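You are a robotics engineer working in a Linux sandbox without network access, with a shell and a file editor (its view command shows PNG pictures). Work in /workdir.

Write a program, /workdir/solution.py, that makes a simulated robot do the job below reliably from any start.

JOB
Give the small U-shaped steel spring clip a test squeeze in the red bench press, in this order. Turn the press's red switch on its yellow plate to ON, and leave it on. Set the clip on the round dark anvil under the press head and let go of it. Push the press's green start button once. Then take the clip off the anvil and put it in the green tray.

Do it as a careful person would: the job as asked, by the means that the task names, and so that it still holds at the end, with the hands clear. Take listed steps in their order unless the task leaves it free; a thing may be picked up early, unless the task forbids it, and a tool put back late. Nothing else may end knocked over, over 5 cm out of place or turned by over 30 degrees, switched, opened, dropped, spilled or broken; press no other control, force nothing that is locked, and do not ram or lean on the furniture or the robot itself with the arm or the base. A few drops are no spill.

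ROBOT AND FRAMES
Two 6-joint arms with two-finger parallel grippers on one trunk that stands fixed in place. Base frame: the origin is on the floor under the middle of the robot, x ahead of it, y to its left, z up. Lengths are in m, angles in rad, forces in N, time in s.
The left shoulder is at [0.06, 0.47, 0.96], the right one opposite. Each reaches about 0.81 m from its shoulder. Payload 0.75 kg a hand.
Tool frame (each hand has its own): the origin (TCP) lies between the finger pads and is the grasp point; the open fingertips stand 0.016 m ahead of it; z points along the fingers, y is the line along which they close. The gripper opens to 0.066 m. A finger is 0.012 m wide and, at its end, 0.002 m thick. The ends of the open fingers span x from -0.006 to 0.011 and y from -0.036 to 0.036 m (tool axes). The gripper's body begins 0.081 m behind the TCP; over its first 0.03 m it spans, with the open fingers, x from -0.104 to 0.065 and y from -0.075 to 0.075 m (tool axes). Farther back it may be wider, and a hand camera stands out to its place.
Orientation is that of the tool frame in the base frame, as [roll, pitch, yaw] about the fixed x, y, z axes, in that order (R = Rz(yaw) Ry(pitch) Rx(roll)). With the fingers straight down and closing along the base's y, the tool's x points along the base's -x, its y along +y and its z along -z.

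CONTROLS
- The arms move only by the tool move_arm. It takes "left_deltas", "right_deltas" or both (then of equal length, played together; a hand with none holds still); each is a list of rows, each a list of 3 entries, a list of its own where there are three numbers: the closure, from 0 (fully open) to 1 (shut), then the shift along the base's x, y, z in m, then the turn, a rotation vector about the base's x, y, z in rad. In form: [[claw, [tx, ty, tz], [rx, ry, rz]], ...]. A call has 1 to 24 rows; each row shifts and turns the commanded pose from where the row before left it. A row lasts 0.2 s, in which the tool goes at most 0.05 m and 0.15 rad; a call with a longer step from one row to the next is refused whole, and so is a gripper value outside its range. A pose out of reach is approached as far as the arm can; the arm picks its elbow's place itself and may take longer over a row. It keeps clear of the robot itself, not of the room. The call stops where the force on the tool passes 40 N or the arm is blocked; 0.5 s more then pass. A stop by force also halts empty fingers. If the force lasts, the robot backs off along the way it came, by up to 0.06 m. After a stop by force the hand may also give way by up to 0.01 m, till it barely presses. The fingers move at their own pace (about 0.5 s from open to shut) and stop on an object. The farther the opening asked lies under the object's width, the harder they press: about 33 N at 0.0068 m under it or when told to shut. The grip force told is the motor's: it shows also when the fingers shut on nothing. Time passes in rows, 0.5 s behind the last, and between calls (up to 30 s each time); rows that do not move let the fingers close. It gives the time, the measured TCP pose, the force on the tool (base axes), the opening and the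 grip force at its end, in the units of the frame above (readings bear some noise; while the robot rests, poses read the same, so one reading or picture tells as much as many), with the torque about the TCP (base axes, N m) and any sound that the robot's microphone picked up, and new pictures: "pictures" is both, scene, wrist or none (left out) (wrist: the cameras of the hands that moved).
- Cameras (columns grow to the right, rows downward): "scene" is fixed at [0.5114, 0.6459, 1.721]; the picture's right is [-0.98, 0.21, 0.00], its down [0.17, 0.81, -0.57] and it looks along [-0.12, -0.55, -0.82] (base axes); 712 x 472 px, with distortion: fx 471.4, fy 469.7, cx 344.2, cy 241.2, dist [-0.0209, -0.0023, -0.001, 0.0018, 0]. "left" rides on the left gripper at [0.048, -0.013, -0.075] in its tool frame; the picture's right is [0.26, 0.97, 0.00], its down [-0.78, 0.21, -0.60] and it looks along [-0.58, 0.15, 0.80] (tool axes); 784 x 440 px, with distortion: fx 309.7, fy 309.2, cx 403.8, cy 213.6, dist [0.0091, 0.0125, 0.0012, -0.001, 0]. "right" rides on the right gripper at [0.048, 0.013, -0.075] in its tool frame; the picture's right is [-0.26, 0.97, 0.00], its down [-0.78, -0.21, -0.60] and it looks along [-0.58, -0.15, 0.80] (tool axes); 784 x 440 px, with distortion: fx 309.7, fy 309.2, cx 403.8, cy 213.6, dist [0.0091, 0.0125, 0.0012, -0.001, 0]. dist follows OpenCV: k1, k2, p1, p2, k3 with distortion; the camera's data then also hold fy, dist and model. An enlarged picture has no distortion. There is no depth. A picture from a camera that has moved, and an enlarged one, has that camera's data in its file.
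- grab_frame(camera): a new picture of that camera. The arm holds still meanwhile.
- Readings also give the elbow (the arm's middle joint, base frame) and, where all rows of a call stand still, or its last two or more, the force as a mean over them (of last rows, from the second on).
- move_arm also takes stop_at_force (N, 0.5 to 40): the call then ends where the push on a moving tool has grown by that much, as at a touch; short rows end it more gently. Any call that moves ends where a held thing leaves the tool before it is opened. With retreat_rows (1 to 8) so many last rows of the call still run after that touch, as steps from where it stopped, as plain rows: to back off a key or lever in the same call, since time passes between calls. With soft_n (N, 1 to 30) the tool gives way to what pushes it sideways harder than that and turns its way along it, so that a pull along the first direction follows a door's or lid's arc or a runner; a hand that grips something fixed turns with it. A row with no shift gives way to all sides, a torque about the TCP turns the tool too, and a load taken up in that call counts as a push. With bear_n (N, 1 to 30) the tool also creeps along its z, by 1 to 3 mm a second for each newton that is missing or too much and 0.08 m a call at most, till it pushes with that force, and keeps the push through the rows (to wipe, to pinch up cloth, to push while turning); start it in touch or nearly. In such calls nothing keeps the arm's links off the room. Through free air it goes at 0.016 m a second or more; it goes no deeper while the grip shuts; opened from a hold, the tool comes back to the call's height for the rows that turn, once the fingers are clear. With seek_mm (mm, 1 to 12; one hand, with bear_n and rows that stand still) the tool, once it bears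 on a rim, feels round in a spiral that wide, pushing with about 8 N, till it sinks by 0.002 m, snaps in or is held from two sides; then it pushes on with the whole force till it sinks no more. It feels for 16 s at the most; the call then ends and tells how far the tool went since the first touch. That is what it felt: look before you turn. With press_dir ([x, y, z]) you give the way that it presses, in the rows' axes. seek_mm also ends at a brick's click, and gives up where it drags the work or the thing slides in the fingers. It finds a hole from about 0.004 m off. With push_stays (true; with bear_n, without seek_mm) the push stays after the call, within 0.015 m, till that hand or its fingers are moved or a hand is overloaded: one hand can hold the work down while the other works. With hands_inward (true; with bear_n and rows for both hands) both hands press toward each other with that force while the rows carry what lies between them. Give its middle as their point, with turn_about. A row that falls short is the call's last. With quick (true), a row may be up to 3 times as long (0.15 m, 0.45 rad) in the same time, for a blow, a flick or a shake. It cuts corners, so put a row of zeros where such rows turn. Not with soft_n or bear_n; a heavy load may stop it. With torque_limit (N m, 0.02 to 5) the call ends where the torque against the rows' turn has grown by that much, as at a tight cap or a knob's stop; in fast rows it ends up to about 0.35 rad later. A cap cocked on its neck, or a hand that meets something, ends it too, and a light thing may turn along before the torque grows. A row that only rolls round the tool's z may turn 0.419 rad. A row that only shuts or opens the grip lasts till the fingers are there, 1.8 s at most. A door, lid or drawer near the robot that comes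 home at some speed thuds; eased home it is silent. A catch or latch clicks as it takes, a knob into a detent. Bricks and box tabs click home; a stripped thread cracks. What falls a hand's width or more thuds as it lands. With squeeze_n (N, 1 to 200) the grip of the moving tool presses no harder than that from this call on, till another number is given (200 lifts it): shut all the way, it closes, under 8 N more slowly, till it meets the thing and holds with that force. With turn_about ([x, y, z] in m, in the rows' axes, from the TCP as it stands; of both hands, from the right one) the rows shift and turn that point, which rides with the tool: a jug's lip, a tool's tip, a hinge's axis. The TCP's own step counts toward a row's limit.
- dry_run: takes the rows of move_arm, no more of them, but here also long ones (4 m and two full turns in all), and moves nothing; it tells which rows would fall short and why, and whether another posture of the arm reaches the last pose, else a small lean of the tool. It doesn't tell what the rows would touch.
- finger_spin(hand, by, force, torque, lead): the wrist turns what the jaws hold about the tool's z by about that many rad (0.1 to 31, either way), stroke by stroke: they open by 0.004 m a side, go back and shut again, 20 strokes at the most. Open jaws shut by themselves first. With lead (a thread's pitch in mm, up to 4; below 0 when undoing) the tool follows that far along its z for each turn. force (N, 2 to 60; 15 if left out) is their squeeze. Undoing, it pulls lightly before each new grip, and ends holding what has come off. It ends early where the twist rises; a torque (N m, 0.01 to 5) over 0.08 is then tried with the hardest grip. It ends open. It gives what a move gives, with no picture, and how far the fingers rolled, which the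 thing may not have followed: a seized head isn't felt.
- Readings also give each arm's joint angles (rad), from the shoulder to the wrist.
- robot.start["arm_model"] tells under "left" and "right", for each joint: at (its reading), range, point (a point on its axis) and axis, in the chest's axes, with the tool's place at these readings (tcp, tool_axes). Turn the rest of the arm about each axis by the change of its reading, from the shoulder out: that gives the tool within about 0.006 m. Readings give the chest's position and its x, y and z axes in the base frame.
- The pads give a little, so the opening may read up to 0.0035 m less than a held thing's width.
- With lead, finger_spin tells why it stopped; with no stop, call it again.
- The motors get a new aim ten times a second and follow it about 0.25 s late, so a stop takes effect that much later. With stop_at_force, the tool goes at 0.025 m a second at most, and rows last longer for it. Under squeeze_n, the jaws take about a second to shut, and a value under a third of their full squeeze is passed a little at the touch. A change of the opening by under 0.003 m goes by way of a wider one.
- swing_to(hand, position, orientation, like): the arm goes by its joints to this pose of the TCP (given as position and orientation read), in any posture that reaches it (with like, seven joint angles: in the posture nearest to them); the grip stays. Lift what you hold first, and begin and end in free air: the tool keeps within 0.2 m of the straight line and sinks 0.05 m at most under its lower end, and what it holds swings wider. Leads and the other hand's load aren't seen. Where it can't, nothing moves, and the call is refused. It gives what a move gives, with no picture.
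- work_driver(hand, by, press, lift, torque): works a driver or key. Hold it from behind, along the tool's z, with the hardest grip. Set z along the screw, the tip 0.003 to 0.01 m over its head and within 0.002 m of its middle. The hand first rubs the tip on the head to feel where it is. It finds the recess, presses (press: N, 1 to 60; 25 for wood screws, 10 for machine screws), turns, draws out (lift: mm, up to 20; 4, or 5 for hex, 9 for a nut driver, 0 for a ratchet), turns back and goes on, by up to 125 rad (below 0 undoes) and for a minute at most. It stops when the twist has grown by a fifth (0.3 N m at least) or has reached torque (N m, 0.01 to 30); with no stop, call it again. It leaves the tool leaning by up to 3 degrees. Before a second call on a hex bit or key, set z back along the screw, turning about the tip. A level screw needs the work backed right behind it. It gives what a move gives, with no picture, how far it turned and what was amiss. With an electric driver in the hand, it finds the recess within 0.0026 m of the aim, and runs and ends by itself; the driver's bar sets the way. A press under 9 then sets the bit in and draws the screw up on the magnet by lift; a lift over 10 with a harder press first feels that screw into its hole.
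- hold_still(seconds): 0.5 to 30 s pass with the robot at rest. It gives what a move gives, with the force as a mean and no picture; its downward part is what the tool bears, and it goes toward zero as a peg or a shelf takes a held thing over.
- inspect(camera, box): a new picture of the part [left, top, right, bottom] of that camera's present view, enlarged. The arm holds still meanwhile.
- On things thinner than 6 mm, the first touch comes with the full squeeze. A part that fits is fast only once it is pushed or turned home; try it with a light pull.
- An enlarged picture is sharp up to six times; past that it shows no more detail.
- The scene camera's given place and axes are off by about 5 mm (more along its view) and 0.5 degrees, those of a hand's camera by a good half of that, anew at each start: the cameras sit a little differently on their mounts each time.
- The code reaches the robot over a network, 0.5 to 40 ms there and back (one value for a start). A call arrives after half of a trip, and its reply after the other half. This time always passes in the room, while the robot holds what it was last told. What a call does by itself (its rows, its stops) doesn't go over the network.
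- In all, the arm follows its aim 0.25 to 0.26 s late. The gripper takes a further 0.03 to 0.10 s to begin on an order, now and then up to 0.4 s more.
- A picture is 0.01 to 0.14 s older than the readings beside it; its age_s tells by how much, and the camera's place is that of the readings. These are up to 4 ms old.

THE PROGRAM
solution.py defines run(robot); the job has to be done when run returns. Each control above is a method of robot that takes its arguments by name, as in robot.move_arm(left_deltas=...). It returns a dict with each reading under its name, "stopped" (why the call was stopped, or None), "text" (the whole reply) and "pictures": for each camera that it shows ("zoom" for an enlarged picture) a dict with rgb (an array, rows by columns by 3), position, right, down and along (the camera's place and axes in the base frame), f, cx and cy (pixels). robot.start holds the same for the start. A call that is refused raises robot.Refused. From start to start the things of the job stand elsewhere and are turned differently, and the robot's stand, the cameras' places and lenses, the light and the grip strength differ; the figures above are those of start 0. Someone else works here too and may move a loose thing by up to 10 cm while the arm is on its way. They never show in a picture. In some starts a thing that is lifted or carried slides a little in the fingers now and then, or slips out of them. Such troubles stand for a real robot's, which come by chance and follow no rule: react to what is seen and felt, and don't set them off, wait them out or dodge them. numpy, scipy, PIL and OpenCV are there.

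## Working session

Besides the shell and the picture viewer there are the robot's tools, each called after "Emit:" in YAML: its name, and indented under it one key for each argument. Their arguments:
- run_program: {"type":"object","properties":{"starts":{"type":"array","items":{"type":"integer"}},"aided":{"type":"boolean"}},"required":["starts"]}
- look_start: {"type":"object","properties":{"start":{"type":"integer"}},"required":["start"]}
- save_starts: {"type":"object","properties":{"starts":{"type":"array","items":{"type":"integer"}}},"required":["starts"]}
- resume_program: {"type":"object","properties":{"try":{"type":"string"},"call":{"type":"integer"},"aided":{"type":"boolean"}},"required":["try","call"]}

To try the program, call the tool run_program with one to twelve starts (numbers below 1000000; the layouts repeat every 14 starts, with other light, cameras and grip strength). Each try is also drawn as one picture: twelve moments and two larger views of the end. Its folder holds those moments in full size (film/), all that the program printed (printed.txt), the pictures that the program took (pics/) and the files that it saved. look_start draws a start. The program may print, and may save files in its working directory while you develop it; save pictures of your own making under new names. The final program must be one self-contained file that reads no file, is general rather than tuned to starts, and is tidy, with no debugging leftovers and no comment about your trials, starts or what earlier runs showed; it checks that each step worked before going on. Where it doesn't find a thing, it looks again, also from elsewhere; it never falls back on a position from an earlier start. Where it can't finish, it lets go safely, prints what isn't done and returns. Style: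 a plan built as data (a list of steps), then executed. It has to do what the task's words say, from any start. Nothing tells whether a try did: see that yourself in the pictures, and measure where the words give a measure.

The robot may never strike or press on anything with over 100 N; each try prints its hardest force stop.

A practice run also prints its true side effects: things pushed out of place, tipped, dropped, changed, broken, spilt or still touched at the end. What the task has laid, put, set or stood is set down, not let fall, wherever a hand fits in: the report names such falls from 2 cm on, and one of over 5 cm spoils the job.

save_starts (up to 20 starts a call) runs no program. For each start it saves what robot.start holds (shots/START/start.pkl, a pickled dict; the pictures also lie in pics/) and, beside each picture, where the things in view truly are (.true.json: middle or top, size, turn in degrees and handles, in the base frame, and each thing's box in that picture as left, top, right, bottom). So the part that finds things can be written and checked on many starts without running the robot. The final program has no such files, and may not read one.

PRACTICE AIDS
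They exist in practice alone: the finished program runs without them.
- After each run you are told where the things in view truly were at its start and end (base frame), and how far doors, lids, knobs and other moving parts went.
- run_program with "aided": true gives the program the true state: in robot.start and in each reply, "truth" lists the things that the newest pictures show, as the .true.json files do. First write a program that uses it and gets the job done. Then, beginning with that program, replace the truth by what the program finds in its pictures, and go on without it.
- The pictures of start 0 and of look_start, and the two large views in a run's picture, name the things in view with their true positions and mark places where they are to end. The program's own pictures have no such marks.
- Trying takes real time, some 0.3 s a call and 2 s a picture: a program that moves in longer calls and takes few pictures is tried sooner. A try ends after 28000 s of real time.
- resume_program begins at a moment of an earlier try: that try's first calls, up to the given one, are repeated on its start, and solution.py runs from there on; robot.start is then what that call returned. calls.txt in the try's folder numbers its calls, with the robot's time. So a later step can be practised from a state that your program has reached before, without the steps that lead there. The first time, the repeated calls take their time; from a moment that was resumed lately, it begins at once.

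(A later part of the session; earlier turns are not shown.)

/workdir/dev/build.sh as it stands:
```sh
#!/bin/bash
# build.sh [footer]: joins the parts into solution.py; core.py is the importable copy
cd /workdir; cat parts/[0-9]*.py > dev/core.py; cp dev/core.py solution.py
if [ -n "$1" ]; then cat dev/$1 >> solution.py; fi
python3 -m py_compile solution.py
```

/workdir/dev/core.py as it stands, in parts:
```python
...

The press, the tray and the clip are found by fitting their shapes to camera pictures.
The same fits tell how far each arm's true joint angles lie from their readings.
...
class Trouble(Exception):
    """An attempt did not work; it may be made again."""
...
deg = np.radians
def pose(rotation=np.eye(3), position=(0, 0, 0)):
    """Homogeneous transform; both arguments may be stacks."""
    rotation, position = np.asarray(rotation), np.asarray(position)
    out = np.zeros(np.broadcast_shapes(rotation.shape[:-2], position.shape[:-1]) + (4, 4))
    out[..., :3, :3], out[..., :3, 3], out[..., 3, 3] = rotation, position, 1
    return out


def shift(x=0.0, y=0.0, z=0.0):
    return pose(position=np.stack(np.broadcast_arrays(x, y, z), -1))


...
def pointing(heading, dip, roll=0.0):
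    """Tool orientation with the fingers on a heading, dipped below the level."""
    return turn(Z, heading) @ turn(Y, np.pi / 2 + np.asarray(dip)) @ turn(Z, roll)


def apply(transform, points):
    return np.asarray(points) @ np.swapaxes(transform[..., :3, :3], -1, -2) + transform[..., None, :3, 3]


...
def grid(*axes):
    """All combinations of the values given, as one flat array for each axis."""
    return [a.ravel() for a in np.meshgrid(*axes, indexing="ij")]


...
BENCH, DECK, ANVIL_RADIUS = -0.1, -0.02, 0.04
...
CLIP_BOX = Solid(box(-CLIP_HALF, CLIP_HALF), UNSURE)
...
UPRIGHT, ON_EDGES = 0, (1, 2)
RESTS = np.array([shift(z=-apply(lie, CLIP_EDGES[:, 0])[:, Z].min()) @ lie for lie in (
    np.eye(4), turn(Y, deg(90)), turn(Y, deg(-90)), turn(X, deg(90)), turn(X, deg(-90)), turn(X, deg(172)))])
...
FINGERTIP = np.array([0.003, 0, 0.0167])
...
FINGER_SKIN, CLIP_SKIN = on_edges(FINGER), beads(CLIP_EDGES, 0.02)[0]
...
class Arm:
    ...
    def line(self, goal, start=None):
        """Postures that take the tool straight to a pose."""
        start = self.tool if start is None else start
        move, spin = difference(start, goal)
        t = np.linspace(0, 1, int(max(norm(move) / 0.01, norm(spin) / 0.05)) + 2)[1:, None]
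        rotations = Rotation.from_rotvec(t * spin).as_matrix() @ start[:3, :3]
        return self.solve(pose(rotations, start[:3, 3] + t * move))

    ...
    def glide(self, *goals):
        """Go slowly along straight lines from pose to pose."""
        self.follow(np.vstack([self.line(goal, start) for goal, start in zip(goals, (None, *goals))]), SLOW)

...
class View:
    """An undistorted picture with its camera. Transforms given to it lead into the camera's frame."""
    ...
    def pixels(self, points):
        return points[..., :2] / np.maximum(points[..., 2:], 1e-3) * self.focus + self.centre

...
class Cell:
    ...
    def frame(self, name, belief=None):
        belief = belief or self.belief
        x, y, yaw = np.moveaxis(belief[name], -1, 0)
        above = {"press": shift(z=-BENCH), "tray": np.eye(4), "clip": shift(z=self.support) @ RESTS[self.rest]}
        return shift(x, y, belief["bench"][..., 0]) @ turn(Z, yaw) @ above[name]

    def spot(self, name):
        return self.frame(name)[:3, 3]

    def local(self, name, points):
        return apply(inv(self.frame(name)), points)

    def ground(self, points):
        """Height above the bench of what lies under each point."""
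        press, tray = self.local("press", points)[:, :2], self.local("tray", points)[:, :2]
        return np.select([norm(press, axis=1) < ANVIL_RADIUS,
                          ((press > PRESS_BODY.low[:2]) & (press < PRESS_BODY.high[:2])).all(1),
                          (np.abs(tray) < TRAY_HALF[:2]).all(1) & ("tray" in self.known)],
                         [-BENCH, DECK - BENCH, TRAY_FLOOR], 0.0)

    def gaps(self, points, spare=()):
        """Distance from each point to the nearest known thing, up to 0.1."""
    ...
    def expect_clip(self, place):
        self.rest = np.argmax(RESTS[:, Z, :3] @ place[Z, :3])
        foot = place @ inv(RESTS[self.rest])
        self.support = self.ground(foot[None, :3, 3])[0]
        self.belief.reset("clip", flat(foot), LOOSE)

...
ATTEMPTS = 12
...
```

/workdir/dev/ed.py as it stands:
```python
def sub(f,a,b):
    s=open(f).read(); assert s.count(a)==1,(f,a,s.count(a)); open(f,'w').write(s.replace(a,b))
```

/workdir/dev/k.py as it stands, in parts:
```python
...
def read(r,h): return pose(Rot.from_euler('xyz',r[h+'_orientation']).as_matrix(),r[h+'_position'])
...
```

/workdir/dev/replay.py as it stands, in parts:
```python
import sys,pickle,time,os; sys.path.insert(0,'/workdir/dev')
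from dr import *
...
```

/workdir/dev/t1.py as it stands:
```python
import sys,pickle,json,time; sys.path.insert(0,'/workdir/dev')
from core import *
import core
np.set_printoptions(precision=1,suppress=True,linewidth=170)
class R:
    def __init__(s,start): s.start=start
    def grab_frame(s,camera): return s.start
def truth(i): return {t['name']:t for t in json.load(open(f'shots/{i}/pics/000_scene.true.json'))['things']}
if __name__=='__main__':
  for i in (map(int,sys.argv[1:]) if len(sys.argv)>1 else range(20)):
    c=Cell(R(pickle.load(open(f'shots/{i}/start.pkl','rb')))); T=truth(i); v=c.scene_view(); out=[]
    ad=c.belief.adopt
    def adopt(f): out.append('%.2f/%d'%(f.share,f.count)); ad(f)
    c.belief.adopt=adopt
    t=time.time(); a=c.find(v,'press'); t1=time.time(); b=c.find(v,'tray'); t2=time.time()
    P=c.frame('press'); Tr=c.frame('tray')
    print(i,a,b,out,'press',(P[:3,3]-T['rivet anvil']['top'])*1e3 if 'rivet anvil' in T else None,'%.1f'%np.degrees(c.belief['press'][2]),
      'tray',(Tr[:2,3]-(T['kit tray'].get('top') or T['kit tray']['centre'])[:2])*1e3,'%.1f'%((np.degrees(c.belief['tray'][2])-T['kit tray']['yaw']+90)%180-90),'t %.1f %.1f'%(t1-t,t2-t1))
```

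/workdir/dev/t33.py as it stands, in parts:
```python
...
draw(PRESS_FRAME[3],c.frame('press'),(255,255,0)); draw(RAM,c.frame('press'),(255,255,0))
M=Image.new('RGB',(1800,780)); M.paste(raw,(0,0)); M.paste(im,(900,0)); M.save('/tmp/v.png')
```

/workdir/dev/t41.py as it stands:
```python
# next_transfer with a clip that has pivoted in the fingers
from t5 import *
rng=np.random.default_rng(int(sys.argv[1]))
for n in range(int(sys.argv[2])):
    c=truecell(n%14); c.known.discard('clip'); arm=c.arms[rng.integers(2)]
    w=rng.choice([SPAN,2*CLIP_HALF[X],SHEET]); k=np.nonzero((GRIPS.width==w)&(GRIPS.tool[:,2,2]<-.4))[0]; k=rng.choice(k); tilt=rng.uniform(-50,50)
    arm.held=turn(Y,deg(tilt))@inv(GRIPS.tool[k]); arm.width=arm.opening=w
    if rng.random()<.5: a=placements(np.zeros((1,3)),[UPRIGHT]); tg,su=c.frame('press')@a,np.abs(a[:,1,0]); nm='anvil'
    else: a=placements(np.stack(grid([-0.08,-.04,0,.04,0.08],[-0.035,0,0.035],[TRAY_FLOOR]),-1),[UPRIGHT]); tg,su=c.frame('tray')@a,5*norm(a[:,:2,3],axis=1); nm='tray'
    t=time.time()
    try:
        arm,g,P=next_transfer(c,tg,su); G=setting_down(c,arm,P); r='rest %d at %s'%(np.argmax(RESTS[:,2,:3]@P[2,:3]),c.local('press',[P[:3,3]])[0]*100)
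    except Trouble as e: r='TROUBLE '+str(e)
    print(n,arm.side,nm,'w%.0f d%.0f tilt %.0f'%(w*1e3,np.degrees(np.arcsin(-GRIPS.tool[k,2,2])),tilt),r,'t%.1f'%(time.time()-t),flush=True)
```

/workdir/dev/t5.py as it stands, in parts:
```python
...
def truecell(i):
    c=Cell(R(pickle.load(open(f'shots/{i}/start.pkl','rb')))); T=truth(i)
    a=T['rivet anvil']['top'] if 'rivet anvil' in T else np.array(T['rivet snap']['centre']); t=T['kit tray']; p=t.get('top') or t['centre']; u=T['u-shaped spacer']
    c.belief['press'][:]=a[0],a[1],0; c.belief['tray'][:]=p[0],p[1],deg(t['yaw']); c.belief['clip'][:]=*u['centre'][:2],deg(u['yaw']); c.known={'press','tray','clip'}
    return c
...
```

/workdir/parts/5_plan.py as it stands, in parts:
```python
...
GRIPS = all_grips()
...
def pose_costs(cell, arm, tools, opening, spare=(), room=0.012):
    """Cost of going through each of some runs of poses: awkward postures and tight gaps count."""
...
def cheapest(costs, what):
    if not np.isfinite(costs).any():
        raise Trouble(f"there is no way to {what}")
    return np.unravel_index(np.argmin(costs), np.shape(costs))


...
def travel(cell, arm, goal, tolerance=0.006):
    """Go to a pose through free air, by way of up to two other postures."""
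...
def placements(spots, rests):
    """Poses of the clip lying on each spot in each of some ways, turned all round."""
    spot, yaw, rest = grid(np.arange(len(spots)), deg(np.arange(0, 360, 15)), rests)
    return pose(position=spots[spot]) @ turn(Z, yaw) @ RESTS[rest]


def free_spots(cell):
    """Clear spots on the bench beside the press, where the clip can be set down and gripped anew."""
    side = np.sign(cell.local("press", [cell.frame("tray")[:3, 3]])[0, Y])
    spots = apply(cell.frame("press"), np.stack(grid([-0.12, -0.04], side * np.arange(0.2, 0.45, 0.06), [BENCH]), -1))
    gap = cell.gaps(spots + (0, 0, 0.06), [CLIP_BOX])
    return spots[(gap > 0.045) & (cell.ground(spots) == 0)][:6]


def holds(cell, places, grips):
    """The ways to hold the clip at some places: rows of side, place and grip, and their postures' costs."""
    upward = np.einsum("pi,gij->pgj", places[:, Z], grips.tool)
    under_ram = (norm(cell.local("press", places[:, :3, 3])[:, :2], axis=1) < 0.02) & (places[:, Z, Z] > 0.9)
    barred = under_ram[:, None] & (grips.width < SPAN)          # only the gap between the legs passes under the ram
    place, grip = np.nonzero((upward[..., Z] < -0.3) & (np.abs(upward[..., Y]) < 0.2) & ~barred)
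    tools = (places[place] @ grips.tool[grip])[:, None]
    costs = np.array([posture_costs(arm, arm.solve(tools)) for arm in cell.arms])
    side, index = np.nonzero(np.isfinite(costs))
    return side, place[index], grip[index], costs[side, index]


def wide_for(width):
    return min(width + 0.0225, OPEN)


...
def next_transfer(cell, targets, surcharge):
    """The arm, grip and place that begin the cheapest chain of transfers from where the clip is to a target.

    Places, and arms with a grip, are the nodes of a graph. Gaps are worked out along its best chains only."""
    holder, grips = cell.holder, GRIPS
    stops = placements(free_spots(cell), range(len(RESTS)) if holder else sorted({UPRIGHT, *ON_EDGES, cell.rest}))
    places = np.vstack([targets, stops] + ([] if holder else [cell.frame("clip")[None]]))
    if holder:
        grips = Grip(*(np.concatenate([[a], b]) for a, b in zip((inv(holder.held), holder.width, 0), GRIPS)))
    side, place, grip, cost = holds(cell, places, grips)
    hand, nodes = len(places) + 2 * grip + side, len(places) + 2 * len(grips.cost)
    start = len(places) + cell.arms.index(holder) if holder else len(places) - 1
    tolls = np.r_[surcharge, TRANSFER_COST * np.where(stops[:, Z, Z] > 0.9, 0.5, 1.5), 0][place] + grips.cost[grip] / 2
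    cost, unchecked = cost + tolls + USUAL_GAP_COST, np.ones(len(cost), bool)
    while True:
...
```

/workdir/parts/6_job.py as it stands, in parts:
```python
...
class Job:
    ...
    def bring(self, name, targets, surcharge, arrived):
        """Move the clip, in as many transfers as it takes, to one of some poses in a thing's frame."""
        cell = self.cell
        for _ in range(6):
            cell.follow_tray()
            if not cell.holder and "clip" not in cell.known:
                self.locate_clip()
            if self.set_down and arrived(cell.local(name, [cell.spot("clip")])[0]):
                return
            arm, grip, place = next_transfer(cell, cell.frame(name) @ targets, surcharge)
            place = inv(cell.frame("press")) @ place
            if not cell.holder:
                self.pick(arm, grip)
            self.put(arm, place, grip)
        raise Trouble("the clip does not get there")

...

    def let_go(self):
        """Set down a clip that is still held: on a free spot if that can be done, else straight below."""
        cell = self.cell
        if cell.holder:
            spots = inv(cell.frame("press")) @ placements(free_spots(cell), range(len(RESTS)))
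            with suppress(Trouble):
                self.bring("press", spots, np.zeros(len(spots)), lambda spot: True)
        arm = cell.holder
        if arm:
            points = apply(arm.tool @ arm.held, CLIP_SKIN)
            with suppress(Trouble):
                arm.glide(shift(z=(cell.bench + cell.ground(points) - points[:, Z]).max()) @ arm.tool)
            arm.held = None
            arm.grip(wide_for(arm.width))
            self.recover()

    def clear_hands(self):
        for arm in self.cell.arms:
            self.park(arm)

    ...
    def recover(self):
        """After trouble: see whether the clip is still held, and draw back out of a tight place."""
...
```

```bash
cd /workdir; cat > /tmp/e4.py <<'E'
import sys; sys.path.insert(0,'/workdir/dev')
from ed import sub
f='/workdir/parts/5_plan.py'
sub(f,'''def free_spots(cell):
    """Clear spots on the bench beside the press, where the clip can be set down and gripped anew."""
    side = np.sign(cell.local("press", [cell.frame("tray")[:3, 3]])[0, Y])
    spots = apply(cell.frame("press"), np.stack(grid([-0.12, -0.04], side * np.arange(0.2, 0.45, 0.06), [BENCH]), -1))
    gap = cell.gaps(spots + (0, 0, 0.06), [CLIP_BOX])
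    return spots[(gap > 0.045) & (cell.ground(spots) == 0)][:6]
''','''def free_spots(cell, side, count):
    """Clear spots on the bench to one side of the press, where the clip can be set down and gripped anew."""
    spots = apply(cell.frame("press"), np.stack(grid([-0.12, -0.04], side * np.arange(0.2, 0.45, 0.06), [BENCH]), -1))
    gap = cell.gaps(spots + (0, 0, 0.06), [CLIP_BOX])
    return spots[(gap > 0.045) & (cell.ground(spots) == 0)][:count]


def stopovers(cell):
    """Poses to set the clip down in on its way. One that is held may sit badly in the fingers, so it gets more."""
    side = np.sign(cell.local("press", [cell.spot("tray")])[0, Y])
    if cell.holder:
        return placements(np.vstack([free_spots(cell, side, 6), free_spots(cell, -side, 2)]), range(len(RESTS)))
    return placements(free_spots(cell, side, 6), sorted({UPRIGHT, *ON_EDGES, cell.rest}))
''')
sub(f,'''    holder, grips = cell.holder, GRIPS
    stops = placements(free_spots(cell), range(len(RESTS)) if holder else sorted({UPRIGHT, *ON_EDGES, cell.rest}))
''','''    holder, grips, stops = cell.holder, GRIPS, stopovers(cell)
''')
f='/workdir/parts/6_job.py'
sub(f,'''inv(cell.frame("press")) @ placements(free_spots(cell), range(len(RESTS)))''','''inv(cell.frame("press")) @ stopovers(cell)''')
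E
python3 /tmp/e4.py; bash dev/build.sh; sed -i 's/arm.held=turn(Y,deg(tilt))@inv(GRIPS.tool\[k\])/pv=pose(position=FINGERTIP-(0,0,.005)); arm.held=pv@turn(Y,deg(tilt))@inv(pv)@inv(GRIPS.tool[k])/' dev/t41.py; grep -n "free_spots" dev/spy.py dev/foot*.py dev/replay.py | head -3
(python3 dev/t41.py 1 42 > /tmp/s1.txt & python3 dev/t41.py 2 42 > /tmp/s2.txt; wait); cat /tmp/s1.txt /tmp/s2.txt | grep -c rest;  cat /tmp/s1.txt /tmp/s2.txt | grep -v "rest 0" | head -40
```

```text
81
6 left tray w44 d25 tilt 48 rest 2 at [-12.   20.   -9.1] t2.1
13 left anvil w2 d25 tilt 25 rest 1 at [-12.   20.   -9.1] t0.9
20 right anvil w44 d35 tilt 39 rest 1 at [-12.  -26.   -9.1] t0.6
21 left tray w18 d45 tilt -48 rest 4 at [-12.   44.   -7.8] t0.8
22 left tray w2 d35 tilt 39 rest 2 at [-12.   38.   -9.1] t2.1
26 right anvil w44 d35 tilt -49 rest 1 at [-12.  -26.   -9.1] t0.5
30 left tray w18 d25 tilt -30 TROUBLE there is no way to move the clip on from where it is t2.0
41 left anvil w2 d25 tilt 29 rest 1 at [-12.   20.   -9.1] t0.9
8 right tray w44 d25 tilt -30 rest 2 at [-12.  -26.   -9.1] t1.3
13 left anvil w2 d25 tilt -28 rest 1 at [-12.   20.   -9.1] t0.9
14 right tray w44 d25 tilt -4 rest 1 at [-12.   20.   -9.1] t1.7
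16 right anvil w18 d45 tilt -9 TROUBLE there is no way to move the clip on from where it is t1.8
17 right tray w2 d65 tilt -32 rest 1 at [-12.   20.   -9.1] t2.1
24 left tray w44 d25 tilt -49 rest 1 at [-12.   32.   -9.1] t2.0
32 left tray w18 d55 tilt 40 TROUBLE there is no way to move the clip on from where it is t1.5
33 right tray w44 d75 tilt -45 rest 2 at [-12.   20.   -9.1] t1.4
37 right tray w2 d25 tilt 11 rest 2 at [-12.   20.   -9.1] t1.9
40 right tray w44 d45 tilt 41 rest 1 at [-12.   20.   -9.1] t1.0
```

```bash
cd /workdir; cat > /tmp/e5.py <<'E'
import sys; sys.path.insert(0,'/workdir/dev')
from ed import sub
f='/workdir/parts/5_plan.py'
s=open(f).read(); a=s.index('def free_spots'); b=s.index('def holds')
s=s[:a]+'''def free_spots(cell):
    """Clear spots beside the press to set the clip down on: toward the tray and, if it is held, on the other side."""
    def beside(side):
        spots = np.stack(grid([-0.12, -0.04], side * np.arange(0.2, 0.45, 0.06), [BENCH]), -1)
        spots = apply(cell.frame("press"), spots)
        return spots[(cell.gaps(spots + (0, 0, 0.06), [CLIP_BOX]) > 0.045) & (cell.ground(spots) == 0)]
    tray_side = np.sign(cell.local("press", [cell.spot("tray")])[0, Y])
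    return np.vstack([beside(tray_side)[:6], beside(-tray_side)[:2 if cell.holder else 0]])


'''+s[b:]
open(f,'w').write(s)
sub(f,'''    holder, grips, stops = cell.holder, GRIPS, stopovers(cell)
''','''    holder, grips = cell.holder, GRIPS
    stops = placements(free_spots(cell), range(len(RESTS)) if holder else sorted({UPRIGHT, *ON_EDGES, cell.rest}))
''')
f='/workdir/parts/6_job.py'
s=open(f).read(); a=s.index('    def let_go'); b=s.index('    def clear_hands')
s=s[:a]+'''    def let_go(self):
        """Set a held clip down however it sits in the fingers, on a free spot if one can be reached."""
        cell, arm = self.cell, self.cell.holder
        if arm is None:
            return
        heading, dip = grid(deg(np.arange(0, 360, 30)), deg([60, 90]))
        tools = (pose(position=free_spots(cell) + (0, 0, 0.07))[:, None] @ pointing(heading, dip)).reshape(-1, 4, 4)
        with suppress(Trouble):
            travel(cell, arm, tools[cheapest(pose_costs(cell, arm, tools[:, None], arm.opening), "a free spot")])
        points = apply(arm.tool, np.vstack([apply(arm.held, CLIP_SKIN), FINGERTIP]))
        with suppress(Trouble):
            arm.glide(shift(z=(cell.bench + cell.ground(points) - points[:, Z]).max()) @ arm.tool)
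        cell.expect_clip(arm.tool @ arm.held)
        arm.held = None
        arm.grip(wide_for(arm.width))
        self.recover()

'''+s[b:]
open(f,'w').write(s)
sub(f,'''            arm, grip, place = next_transfer(cell, cell.frame(name) @ targets, surcharge)
''','''            try:
                arm, grip, place = next_transfer(cell, cell.frame(name) @ targets, surcharge)
            except Trouble:
                self.let_go()
                raise
''')
E
python3 /tmp/e5.py; bash dev/build.sh; python3 dev/lint.py; cat dev/foot.py; cat dev/foot4.py; grep -n "lifted\|def wrap\|PLAN" dev/spy.py | head
```

```text
once: ['__getitem__', 'run']


# ==== development footer
import sys as _sys
_sys.path.insert(0, "/workdir/dev")
import spy as _spy
_run = run
def run(robot):
    _spy.go(globals(), _run, robot)


# ==== development footer: opens the hand on purpose, to practise finding a fallen clip
import sys as _sys
_sys.path.insert(0, "/workdir/dev")
import spy as _spy, fcntl as _fcntl
def _scenario():
    with open('/workdir/dev/queue.txt','r+') as f:
        _fcntl.flock(f,_fcntl.LOCK_EX); lines=f.read().splitlines(); f.seek(0); f.truncate(); f.write('\n'.join(lines[1:]))
    return lines[0] if lines else 'False'
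_run = run
def run(robot):
    cond=_scenario(); print('SCENARIO',cond); S=dict(job=None,done=False)
    global ATTEMPTS, setting_down
    if cond=='BLIND':
        cond='False'; ATTEMPTS=2; sc=Cell.spot_clip
        def sc2(c,v,m,r,least): return sc(c,v,m,r,least if S['job'].active is None else 9)
        Cell.spot_clip=sc2
    if cond=='STUCK':
        cond='False'; ATTEMPTS=2; sd=setting_down
        def setting_down(c,arm,place):
            if place[2,3]>c.bench+0.09: raise Trouble('made-up trouble')
            return sd(c,arm,place)
    init=Job.__init__
    def init2(job,r): init(job,r); S['job']=job
    Job.__init__=init2
    follow=Arm.follow
    def follow2(arm,path,pace,touching=False):
        job=S['job']; path=np.atleast_2d(path)
        if arm.held is not None and not S['done'] and np.isfinite(path).all():
            c=job.cell; dense=arm.paced(np.vstack([arm.joints,path]),0.003)
            for i,q in enumerate(dense):
                p=(arm.forward(q)@arm.held)[None,:3,3]; x,y,z=c.local('press',p)[0]; tx,ty,tz=c.local('tray',p)[0]
                if eval(cond,dict(x=x,y=y,z=z,r=np.hypot(x,y),tx=tx,ty=ty,tz=tz,abs=abs,max=max,started=job.started)):
                    S['done']=True; follow(arm,dense[:i+1],pace,touching); print('DROP at press',np.round([x,y,z],3).tolist(),'tray',np.round([tx,ty,tz],3).tolist())
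                    z3=[0,0,0]; arm.robot.move_arm(**{arm.side+'_deltas':[[1-(arm.width+0.012)/OPEN,z3,z3]]*3})
                    return follow(arm,dense[i:],pace,touching)
        return follow(arm,path,pace,touching)
    Arm.follow=follow2
    _spy.go(globals(), _run, robot)
30:    def wrap(cls,name,after,before=None):
70:    wrap(G,'next_transfer',lambda r,pre,t,c,*a:L('PLAN',r[0].side,'w%.0f'%(r[1].width*1e3),d(r[0],c.frame('clip')@r[1].tool),'->',d(r[0],r[2]@r[1].tool),'tot %.1f t%.1f'%(last['total'],t)))
93:        Job.__init__=init2; del G['PLAN'][:[p[0] for p in G['PLAN']].index(name)]; S['n']=int(call); del old
94:    for i,step in enumerate(G['PLAN']):
98:        G['PLAN'][i]=(step[0],w,*step[2:])
```

```bash
cd /workdir; python3 - <<'E'
import sys; sys.path.insert(0,'/workdir/dev')
from ed import sub
sub('/workdir/dev/foot4.py',"    global ATTEMPTS, setting_down\n","""    global ATTEMPTS, setting_down, next_transfer
    if cond.startswith('NOWAY'):
        after=cond.endswith('2'); cond='False'; sd=setting_down; nt=next_transfer; S['a']=S['b']=False
        def setting_down(c,arm,place):
            if not S['a'] and (S['job'].started if after else place[2,3]>c.bench+0.09): S['a']=True; raise Trouble('made-up trouble')
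            return sd(c,arm,place)
        def next_transfer(c,*a):
            if c.holder and not S['b']: S['b']=True; raise Trouble('made-up no way')
            return nt(c,*a)
""")
E
printf 'NOWAY1\nNOWAY2\nNOWAY1\n' > dev/queue.txt; bash dev/build.sh foot4.py
```

```text
(no output)
```

Emit:
run_program:
  starts: [64,65,66,102,105]
  aided: true

```text
start 64: the program ran to its end; ended at 531 s after 408 calls; force stops 0; side effects: spring clip on the floor; spring clip was dropped, not set down; picture: runs/031_start64/film.png
truly, at the start (base frame, m): rivet press power switch middle [0.447, -0.005, 0.9], turned to 0.0 degrees (shut 0.0, open 90.0); u-shaped spacer middle [0.46, 0.218, 0.881], turned -1.0 degrees; rivet anvil top [0.56, -0.07, 0.96], turned -90.0 degrees; rivet press start button middle [0.453, -0.075, 0.893], slid to -0.0 (shut 0.0, open 0.004); kit tray top [0.604, 0.487, 0.864], turned -116.0 degrees; rivet snap middle [0.56, -0.07, 1.101], slid to 0.0 (shut 0.0, open 0.054); kit tray middle [0.604, 0.487, 0.895], turned -116.0 degrees
truly, at the end (base frame, m): rivet press power switch middle [0.447, -0.005, 0.9], turned to 90.0 degrees (shut 0.0, open 90.0); u-shaped spacer middle [0.319, -0.396, 0.021], turned -112.0 degrees; rivet anvil top [0.56, -0.07, 0.96], turned -90.0 degrees; rivet press start button middle [0.453, -0.075, 0.893], slid to -0.0 (shut 0.0, open 0.004); kit tray top [0.604, 0.487, 0.864], turned -116.0 degrees
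truly, parts that move: rivet press power switch turns from 0 (shut) to 90 (open) degrees: 0 at the start, 0 to 90 on the way, 90 at the end; rivet press start button slides from 0 (shut) to 4 (open) mm: -0 at the start, -0 to -0 on the way, -0 at the end; rivet snap slides from 0 (shut) to 54 (open) mm: 0 at the start, 0 to 0 on the way, 0 at the end; hinge leaves drawer slides from 0 (shut) to 368 (open) mm: 0 at the start, 0 to 0 on the way, 0 at the end; u bolts drawer slides from 0 (shut) to 368 (open) mm: 0 at the start, 0 to 0 on the way, 0 at the end
SCENARIO NOWAY1
Trouble, trying to set the clip on the anvil: made-up trouble.
Trouble, trying to set the clip on the anvil: made-up no way.
Trouble, trying to set the clip on the anvil: the right arm was stopped in row 7 (right hand): the held thing left the tool; the commanded pose is now the measured one.
Trouble, trying to set the clip on the anvil: the clip is not to be seen.
Trouble, trying to set the clip on the anvil: the clip is not to be seen.
Trouble, trying to set the clip on the anvil: the clip is not to be seen.
Trouble, trying to set the clip on the anvil: the clip is not to be seen.
Trouble, trying to set the clip on the anvil: the clip is not to be seen.
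Trouble, trying to set the clip on the anvil: the clip is not to be seen.
Trouble, trying to set the clip on the anvil: the clip is not to be seen.
Trouble, trying to set the clip on the anvil: the clip is not to be seen.
Trouble, trying to set the clip on the anvil: the clip is not to be seen.
Not done: set the clip on the anvil; push the start button; wait for the ram to rise; put the clip in the tray; see that the switch is still ON.

start 65: the program ran to its end; ended at 243 s after 143 calls; force stops 0; side effects: none; picture: runs/031_start65/film.png
truly, at the start (base frame, m): rivet press power switch middle [0.397, -0.055, 0.9], turned to 0.0 degrees (shut 0.0, open 90.0); u-shaped spacer middle [0.458, 0.084, 0.881], turned 132.0 degrees; rivet anvil top [0.51, -0.12, 0.96], turned -90.0 degrees; rivet press start button middle [0.403, -0.125, 0.893], slid to -0.0 (shut 0.0, open 0.004); kit tray top [0.737, 0.316, 0.864], turned 146.0 degrees; rivet snap middle [0.51, -0.12, 1.101], slid to 0.0 (shut 0.0, open 0.054)
truly, at the end (base frame, m): rivet press power switch middle [0.397, -0.055, 0.9], turned to 90.0 degrees (shut 0.0, open 90.0); u-shaped spacer middle [0.704, 0.335, 0.885], turned 147.0 degrees; rivet anvil top [0.51, -0.12, 0.96], turned -90.0 degrees; rivet press start button middle [0.403, -0.125, 0.893], slid to -0.0 (shut 0.0, open 0.004); kit tray top [0.737, 0.316, 0.864], turned 146.0 degrees
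truly, parts that move: rivet press power switch turns from 0 (shut) to 90 (open) degrees: 0 at the start, 0 to 90 on the way, 90 at the end; rivet press start button slides from 0 (shut) to 4 (open) mm: -0 at the start, -0 to 4 on the way, -0 at the end; rivet snap slides from 0 (shut) to 54 (open) mm: 0 at the start, 0 to 52.3 on the way, 0 at the end; hinge leaves drawer slides from 0 (shut) to 368 (open) mm: 0 at the start, 0 to 0 on the way, 0 at the end; u bolts drawer slides from 0 (shut) to 368 (open) mm: 0 at the start, 0 to 0 on the way, 0 at the end
SCENARIO False
Done.

start 66: the program ran to its end; ended at 288 s after 172 calls; force stops 0; side effects: none; picture: runs/031_start66/film.png
truly, at the start (base frame, m): rivet press power switch middle [0.397, -0.155, 0.9], turned to 0.0 degrees (shut 0.0, open 90.0); u-shaped spacer middle [0.38, 0.179, 0.881], turned -69.0 degrees; rivet anvil top [0.51, -0.22, 0.96], turned -90.0 degrees; rivet press start button middle [0.403, -0.225, 0.893], slid to -0.0 (shut 0.0, open 0.004); kit tray top [0.757, 0.294, 0.864], turned -54.0 degrees; rivet snap middle [0.51, -0.22, 1.101], slid to 0.0 (shut 0.0, open 0.054)
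truly, at the end (base frame, m): rivet press power switch middle [0.397, -0.155, 0.9], turned to 90.0 degrees (shut 0.0, open 90.0); u-shaped spacer middle [0.762, 0.296, 0.885], turned -24.0 degrees; rivet anvil top [0.51, -0.22, 0.96], turned -90.0 degrees; rivet press start button middle [0.403, -0.225, 0.893], slid to -0.0 (shut 0.0, open 0.004); kit tray top [0.757, 0.294, 0.864], turned -54.0 degrees; rivet snap middle [0.51, -0.22, 1.101], slid to 0.0 (shut 0.0, open 0.054)
truly, parts that move: rivet press power switch turns from 0 (shut) to 90 (open) degrees: 0 at the start, 0 to 90 on the way, 90 at the end; rivet press start button slides from 0 (shut) to 4 (open) mm: -0 at the start, -0 to 4 on the way, -0 at the end; rivet snap slides from 0 (shut) to 54 (open) mm: 0 at the start, 0 to 52.3 on the way, 0 at the end; hinge leaves drawer slides from 0 (shut) to 368 (open) mm: 0 at the start, 0 to 0 on the way, 0 at the end; u bolts drawer slides from 0 (shut) to 368 (open) mm: 0 at the start, 0 to 0 on the way, 0 at the end
SCENARIO False
Trouble, trying to set the clip on the anvil: the left arm was stopped in row 8 (left hand): the held thing left the tool; the commanded pose is now the measured one.
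Trouble, trying to set the clip on the anvil: the left arm was stopped in row 9 (left hand): the held thing left the tool; the commanded pose is now the measured one.
Done.

start 102: the program ran to its end; ended at 438 s after 254 calls; force stops 0; side effects: none; picture: runs/031_start102/film.png
truly, at the start (base frame, m): rivet press power switch middle [0.297, -0.155, 0.9], turned to 0.0 degrees (shut 0.0, open 90.0); u-shaped spacer middle [0.384, 0.006, 0.881], turned 113.0 degrees; rivet anvil top [0.41, -0.22, 0.96], turned -90.0 degrees; rivet press start button middle [0.303, -0.225, 0.893], slid to -0.0 (shut 0.0, open 0.004); kit tray top [0.576, 0.252, 0.864], turned -167.0 degrees; rivet snap middle [0.41, -0.22, 1.101], slid to 0.0 (shut 0.0, open 0.054); oil dip pot middle [0.649, 0.6, 0.905], turned -90.0 degrees; kit tray middle [0.576, 0.252, 0.895], turned -167.0 degrees; paint rag middle [0.323, 0.822, 0.878]; hinge leaves drawer middle [0.388, -0.15, 0.701], slid to 0.0 (shut 0.0, open 0.368)
truly, at the end (base frame, m): rivet press power switch middle [0.297, -0.155, 0.9], turned to 90.0 degrees (shut 0.0, open 90.0); u-shaped spacer middle [0.574, 0.245, 0.885], turned 163.0 degrees; rivet anvil top [0.41, -0.22, 0.96], turned -90.0 degrees; rivet press start button middle [0.303, -0.225, 0.893], slid to -0.0 (shut 0.0, open 0.004); kit tray top [0.576, 0.252, 0.864], turned -167.0 degrees; rivet snap middle [0.41, -0.22, 1.101], slid to 0.0 (shut 0.0, open 0.054)
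truly, parts that move: rivet press power switch turns from 0 (shut) to 90 (open) degrees: 0 at the start, 0 to 90 on the way, 90 at the end; rivet press start button slides from 0 (shut) to 4 (open) mm: -0 at the start, -0 to 4 on the way, -0 at the end; rivet snap slides from 0 (shut) to 54 (open) mm: 0 at the start, 0 to 52.3 on the way, 0 at the end; hinge leaves drawer slides from 0 (shut) to 368 (open) mm: 0 at the start, 0 to 0 on the way, 0 at the end
SCENARIO NOWAY1
Trouble, trying to set the clip on the anvil: made-up trouble.
Trouble, trying to set the clip on the anvil: made-up no way.
Trouble, trying to set the clip on the anvil: the right arm was stopped in row 16 (right hand): the held thing left the tool; the commanded pose is now the measured one.
Trouble, trying to set the clip on the anvil: the right arm was stopped in row 7 (right hand): the held thing left the tool; the commanded pose is now the measured one.
Trouble, trying to set the clip on the anvil: the clip has slipped.
Done.

start 105: the program ran to its end; ended at 289 s after 169 calls; force stops 0; side effects: none; picture: runs/031_start105/film.png
truly, at the start (base frame, m): rivet press power switch middle [0.397, -0.155, 0.9], turned to 0.0 degrees (shut 0.0, open 90.0); u-shaped spacer middle [0.561, -0.056, 0.881], turned 70.0 degrees; rivet anvil top [0.51, -0.22, 0.96], turned -90.0 degrees; rivet press start button middle [0.403, -0.225, 0.893], slid to -0.0 (shut 0.0, open 0.004); kit tray top [0.631, 0.297, 0.864], turned 175.0 degrees; rivet snap middle [0.51, -0.22, 1.101], slid to 0.0 (shut 0.0, open 0.054)
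truly, at the end (base frame, m): rivet press power switch middle [0.397, -0.155, 0.9], turned to 90.0 degrees (shut 0.0, open 90.0); u-shaped spacer middle [0.626, 0.298, 0.885], turned 175.0 degrees; rivet anvil top [0.51, -0.22, 0.96], turned -90.0 degrees; rivet press start button middle [0.403, -0.225, 0.893], slid to -0.0 (shut 0.0, open 0.004); kit tray top [0.631, 0.297, 0.864], turned 175.0 degrees; rivet snap middle [0.51, -0.22, 1.101], slid to 0.0 (shut 0.0, open 0.054)
truly, parts that move: rivet press power switch turns from 0 (shut) to 90 (open) degrees: 0 at the start, 0 to 90 on the way, 90 at the end; rivet press start button slides from 0 (shut) to 4 (open) mm: -0 at the start, -0 to 4 on the way, -0 at the end; rivet snap slides from 0 (shut) to 54 (open) mm: 0 at the start, 0 to 52.3 on the way, 0 at the end; hinge leaves drawer slides from 0 (shut) to 368 (open) mm: 0 at the start, 0 to 0 on the way, 0 at the end; u bolts drawer slides from 0 (shut) to 368 (open) mm: 0 at the start, 0 to 0 on the way, 0 at the end
SCENARIO NOWAY2
Trouble, trying to put the clip in the tray: made-up trouble.
Trouble, trying to put the clip in the tray: made-up no way.
Done.
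```

```bash
cd /workdir; grep -E "PLAN|== (p|rec|let|loc)|=====|held|clip #.*True|PRINT|stopped" runs/031_start64/log.txt | cut -c1-190 | sed -n 4,34p; echo; python3 dev/t37.py 2>/dev/null | grep 031
```

```text
  21 c7     7.0 clip #5 None True q 0.65 0.93 123 rest 0 err [-0.   6.6  0. ] yaw -0.4 (true [-100.  288.  -79.] -1.0 tilt 0) t1.0
  21 c7     7.0 ===== turn the switch to ON
  51 c21   30.9 ===== set the clip on the anvil
  53 c22   30.9 PLAN left w44 (0.46,0.22,0.90) h179 d85 q[31 30 77  3 77 29] -> (0.44,0.13,0.90) h-150 d85 q[40 36 67  5 79 69] tot 5.7 t0.6
  53 c22   30.9 == pick
  61 c25   36.1 clip #10 left True q 0.56 0.84 128 rest 0 err [-1.   1.9  0. ] yaw 0.0 (true [-100.  288.  -79.] -1.0 tilt 0) t1.2
  69 c28   40.4 clip #11 left True q 0.65 0.84 149 rest 0 err [1.5 0.2 0. ] yaw -0.1 (true [-100.  288.  -79.] -1.0 tilt 0) t1.3
  77 c31   47.7 == put
  83 c33   50.5 held #12 True q 0.52 0.87 112 slid [-0.2  0.3 -2. ] [-0.   1.3  0. ] t0.5
  87 c35   52.3 held #13 True q 0.47 0.80 118 slid [-0.1 -0.   2.4] [ 0.   1.3 -0. ] t0.5
 100 c42   61.2 clip #14 left True q 0.56 0.81 136 rest 0 err [-0.3  2.4  0. ] yaw 0.2 (true [-121.  199.  -79.] 31.0 tilt 0) t1.1
 103 c43   61.2 PLAN right w44 (0.43,0.13,0.90) h31 d25 q[ 67  52  61 -79  33  94] -> (0.55,-0.07,1.00) h-0 d25 q[ 52  35  73 -72  49  93] tot 2.4 t0.4
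 103 c43   61.2 == pick
 118 c49   74.1 clip #17 right True q 0.80 0.81 194 rest 0 err [-0.1  0.2  0. ] yaw -0.5 (true [-121.  199.  -79.] 31.0 tilt 0) t1.2
 123 c51   77.4 clip #18 right True q 0.97 0.91 191 rest 0 err [-0.7  1.5  0. ] yaw -0.9 (true [-121.  199.  -79.] 31.0 tilt 0) t1.0
 129 c54   83.8 == put
 137 c57   88.1 held #19 True q 0.70 0.95 128 slid [ 0.9  0.  -3.1] [ 0.  -1.2 -0. ] t0.4
 137 c57   88.1 PRINT Trouble, trying to set the clip on the anvil: made-up trouble.
 137 c57   88.1 == recover
 138 c58   89.7 ===== set the clip on the anvil
 140 c59   89.7 == let_go
 153 c63  101.0 == recover
 156 c64  103.9 PRINT Trouble, trying to set the clip on the anvil: made-up no way.
 156 c64  103.9 == recover
 156 c64  103.9 ===== set the clip on the anvil
 157 c65  103.9 == locate_clip
 162 c67  103.9 clip #23 None True q 0.83 0.84 190 rest 1 err [ 0.7 -0.4  0. ] yaw -13.5 (true [-126. -263.  -91.] 46.0 tilt 90) t2.3
 165 c68  103.9 clip #24 None True q 0.85 0.85 189 rest 1 err [ 0.6 -0.1  0. ] yaw -13.7 (true [-126. -263.  -91.] 46.0 tilt 90) t0.7
 166 c68  103.9 PLAN right w44 (0.44,-0.33,0.88) h-148 d65 q[22 32 82 -4 91 -9] -> (0.55,-0.07,0.99) h-0 d25 q[ 52  35  75 -73  49  95] tot 3.6 t0.3
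 166 c68  103.9 == pick
 171 c70  109.4 clip #25 right True q 0.64 0.74 188 rest 1 err [-0.2  0.1  0. ] yaw -13.7 (true [-126. -263.  -91.] 46.0 tilt 90) t0.8

031_start102  put w44 (0.28,-0.48,0.88) h180 d65 row 16 tool [ -74. -186.    2.] landed [ -43. -183.  -91.] tilt 90 dist 31
031_start102 pick w44 (0.37,-0.40,0.88) h-170 d85 row 7 tool [ -36. -182.  -33.] landed [ -39. -182.  -91.] tilt 90 dist 3
031_start102 pick w44 (0.37,-0.40,0.88) h10 d75 slipped tool [ -38. -182.  -29.] landed [ -20. -189.  -91.] tilt 90 dist 19
031_start64  put w44 (0.44,-0.33,0.88) h-148 d65 row 7 tool [-176. -376.  -30.] landed [-241. -326. -939.] tilt 0 dist 82
031_start66 pick w44 (0.38,0.18,0.90) h-69 d75 row 8 tool [-124.  399.  -13.] landed [-122.  432.  -91.] tilt 90 dist 33
031_start66 pick w44 (0.38,0.23,0.87) h-77 d45 row 9 tool [-128.  443.  -40.] landed [-134.  435.  -79.] tilt 0 dist 10
```

View /workdir/runs/031_start64/film.png

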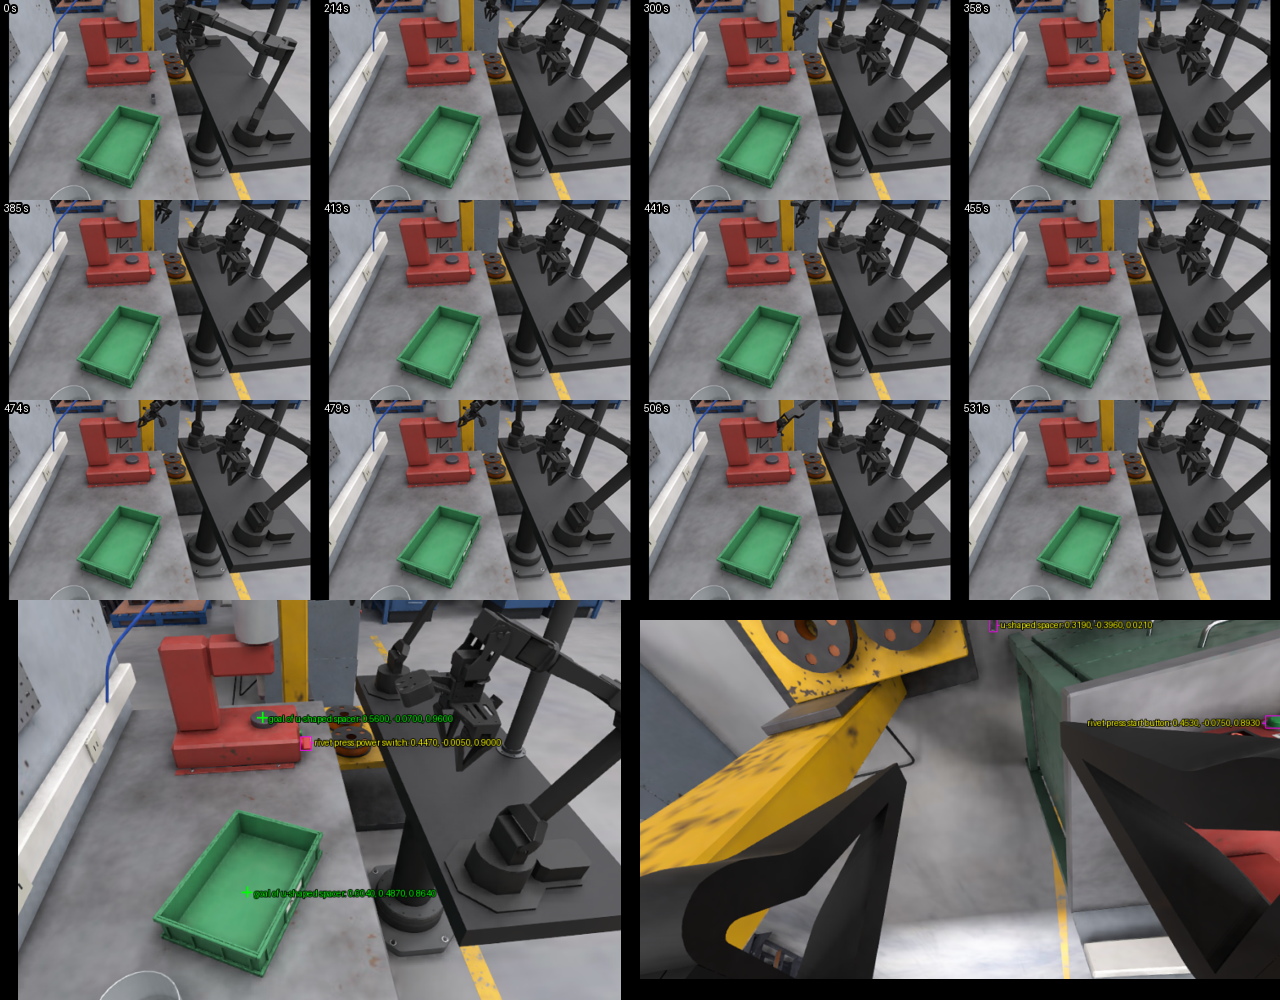

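```bash
cd /workdir; cat > dev/t42.py <<'E'
# top views of the bench in the press's frame, from the scene pictures
from t5 import *
ims=[]
for i in map(int,sys.argv[1:]):
    c=truecell(i); pic=c.robot.start['pictures']['scene']; v=View(pic)
    y,x=np.meshgrid(np.arange(1.1,-0.6,-0.003),np.arange(0.5,-0.35,-0.003))
    P=apply(c.frame('press'),np.stack([x.ravel(),y.ravel(),np.full(x.size,BENCH)],-1))
    px=v.pixels(apply(inv(v.told),P)).reshape(*x.shape,2).astype(np.float32)
    im=cv2.remap(np.ascontiguousarray(pic['rgb'][...,::-1]),px[...,0],px[...,1],cv2.INTER_LINEAR)
    for yy in np.arange(-.5,1.01,.1):
        u=int((1.1-yy)/.003); cv2.line(im,(u,225),(u,250),(0,255,255),1); cv2.putText(im,'%.1f'%yy,(u-12,265),0,.3,(0,255,255))
    u=int((1.1+.3)/.003); cv2.line(im,(u,0),(u,283),(255,255,0),1); w=int((.5+.21)/.003); cv2.line(im,(0,w),(566,w),(255,255,0),1)
    ims.append(im)
cv2.imwrite('/tmp/v.png',np.vstack([np.hstack(ims[k:k+2]) for k in range(0,len(ims),2)]))
E
python3 dev/t42.py 0 1 3 4 8 9
```

```text
(no output)
```

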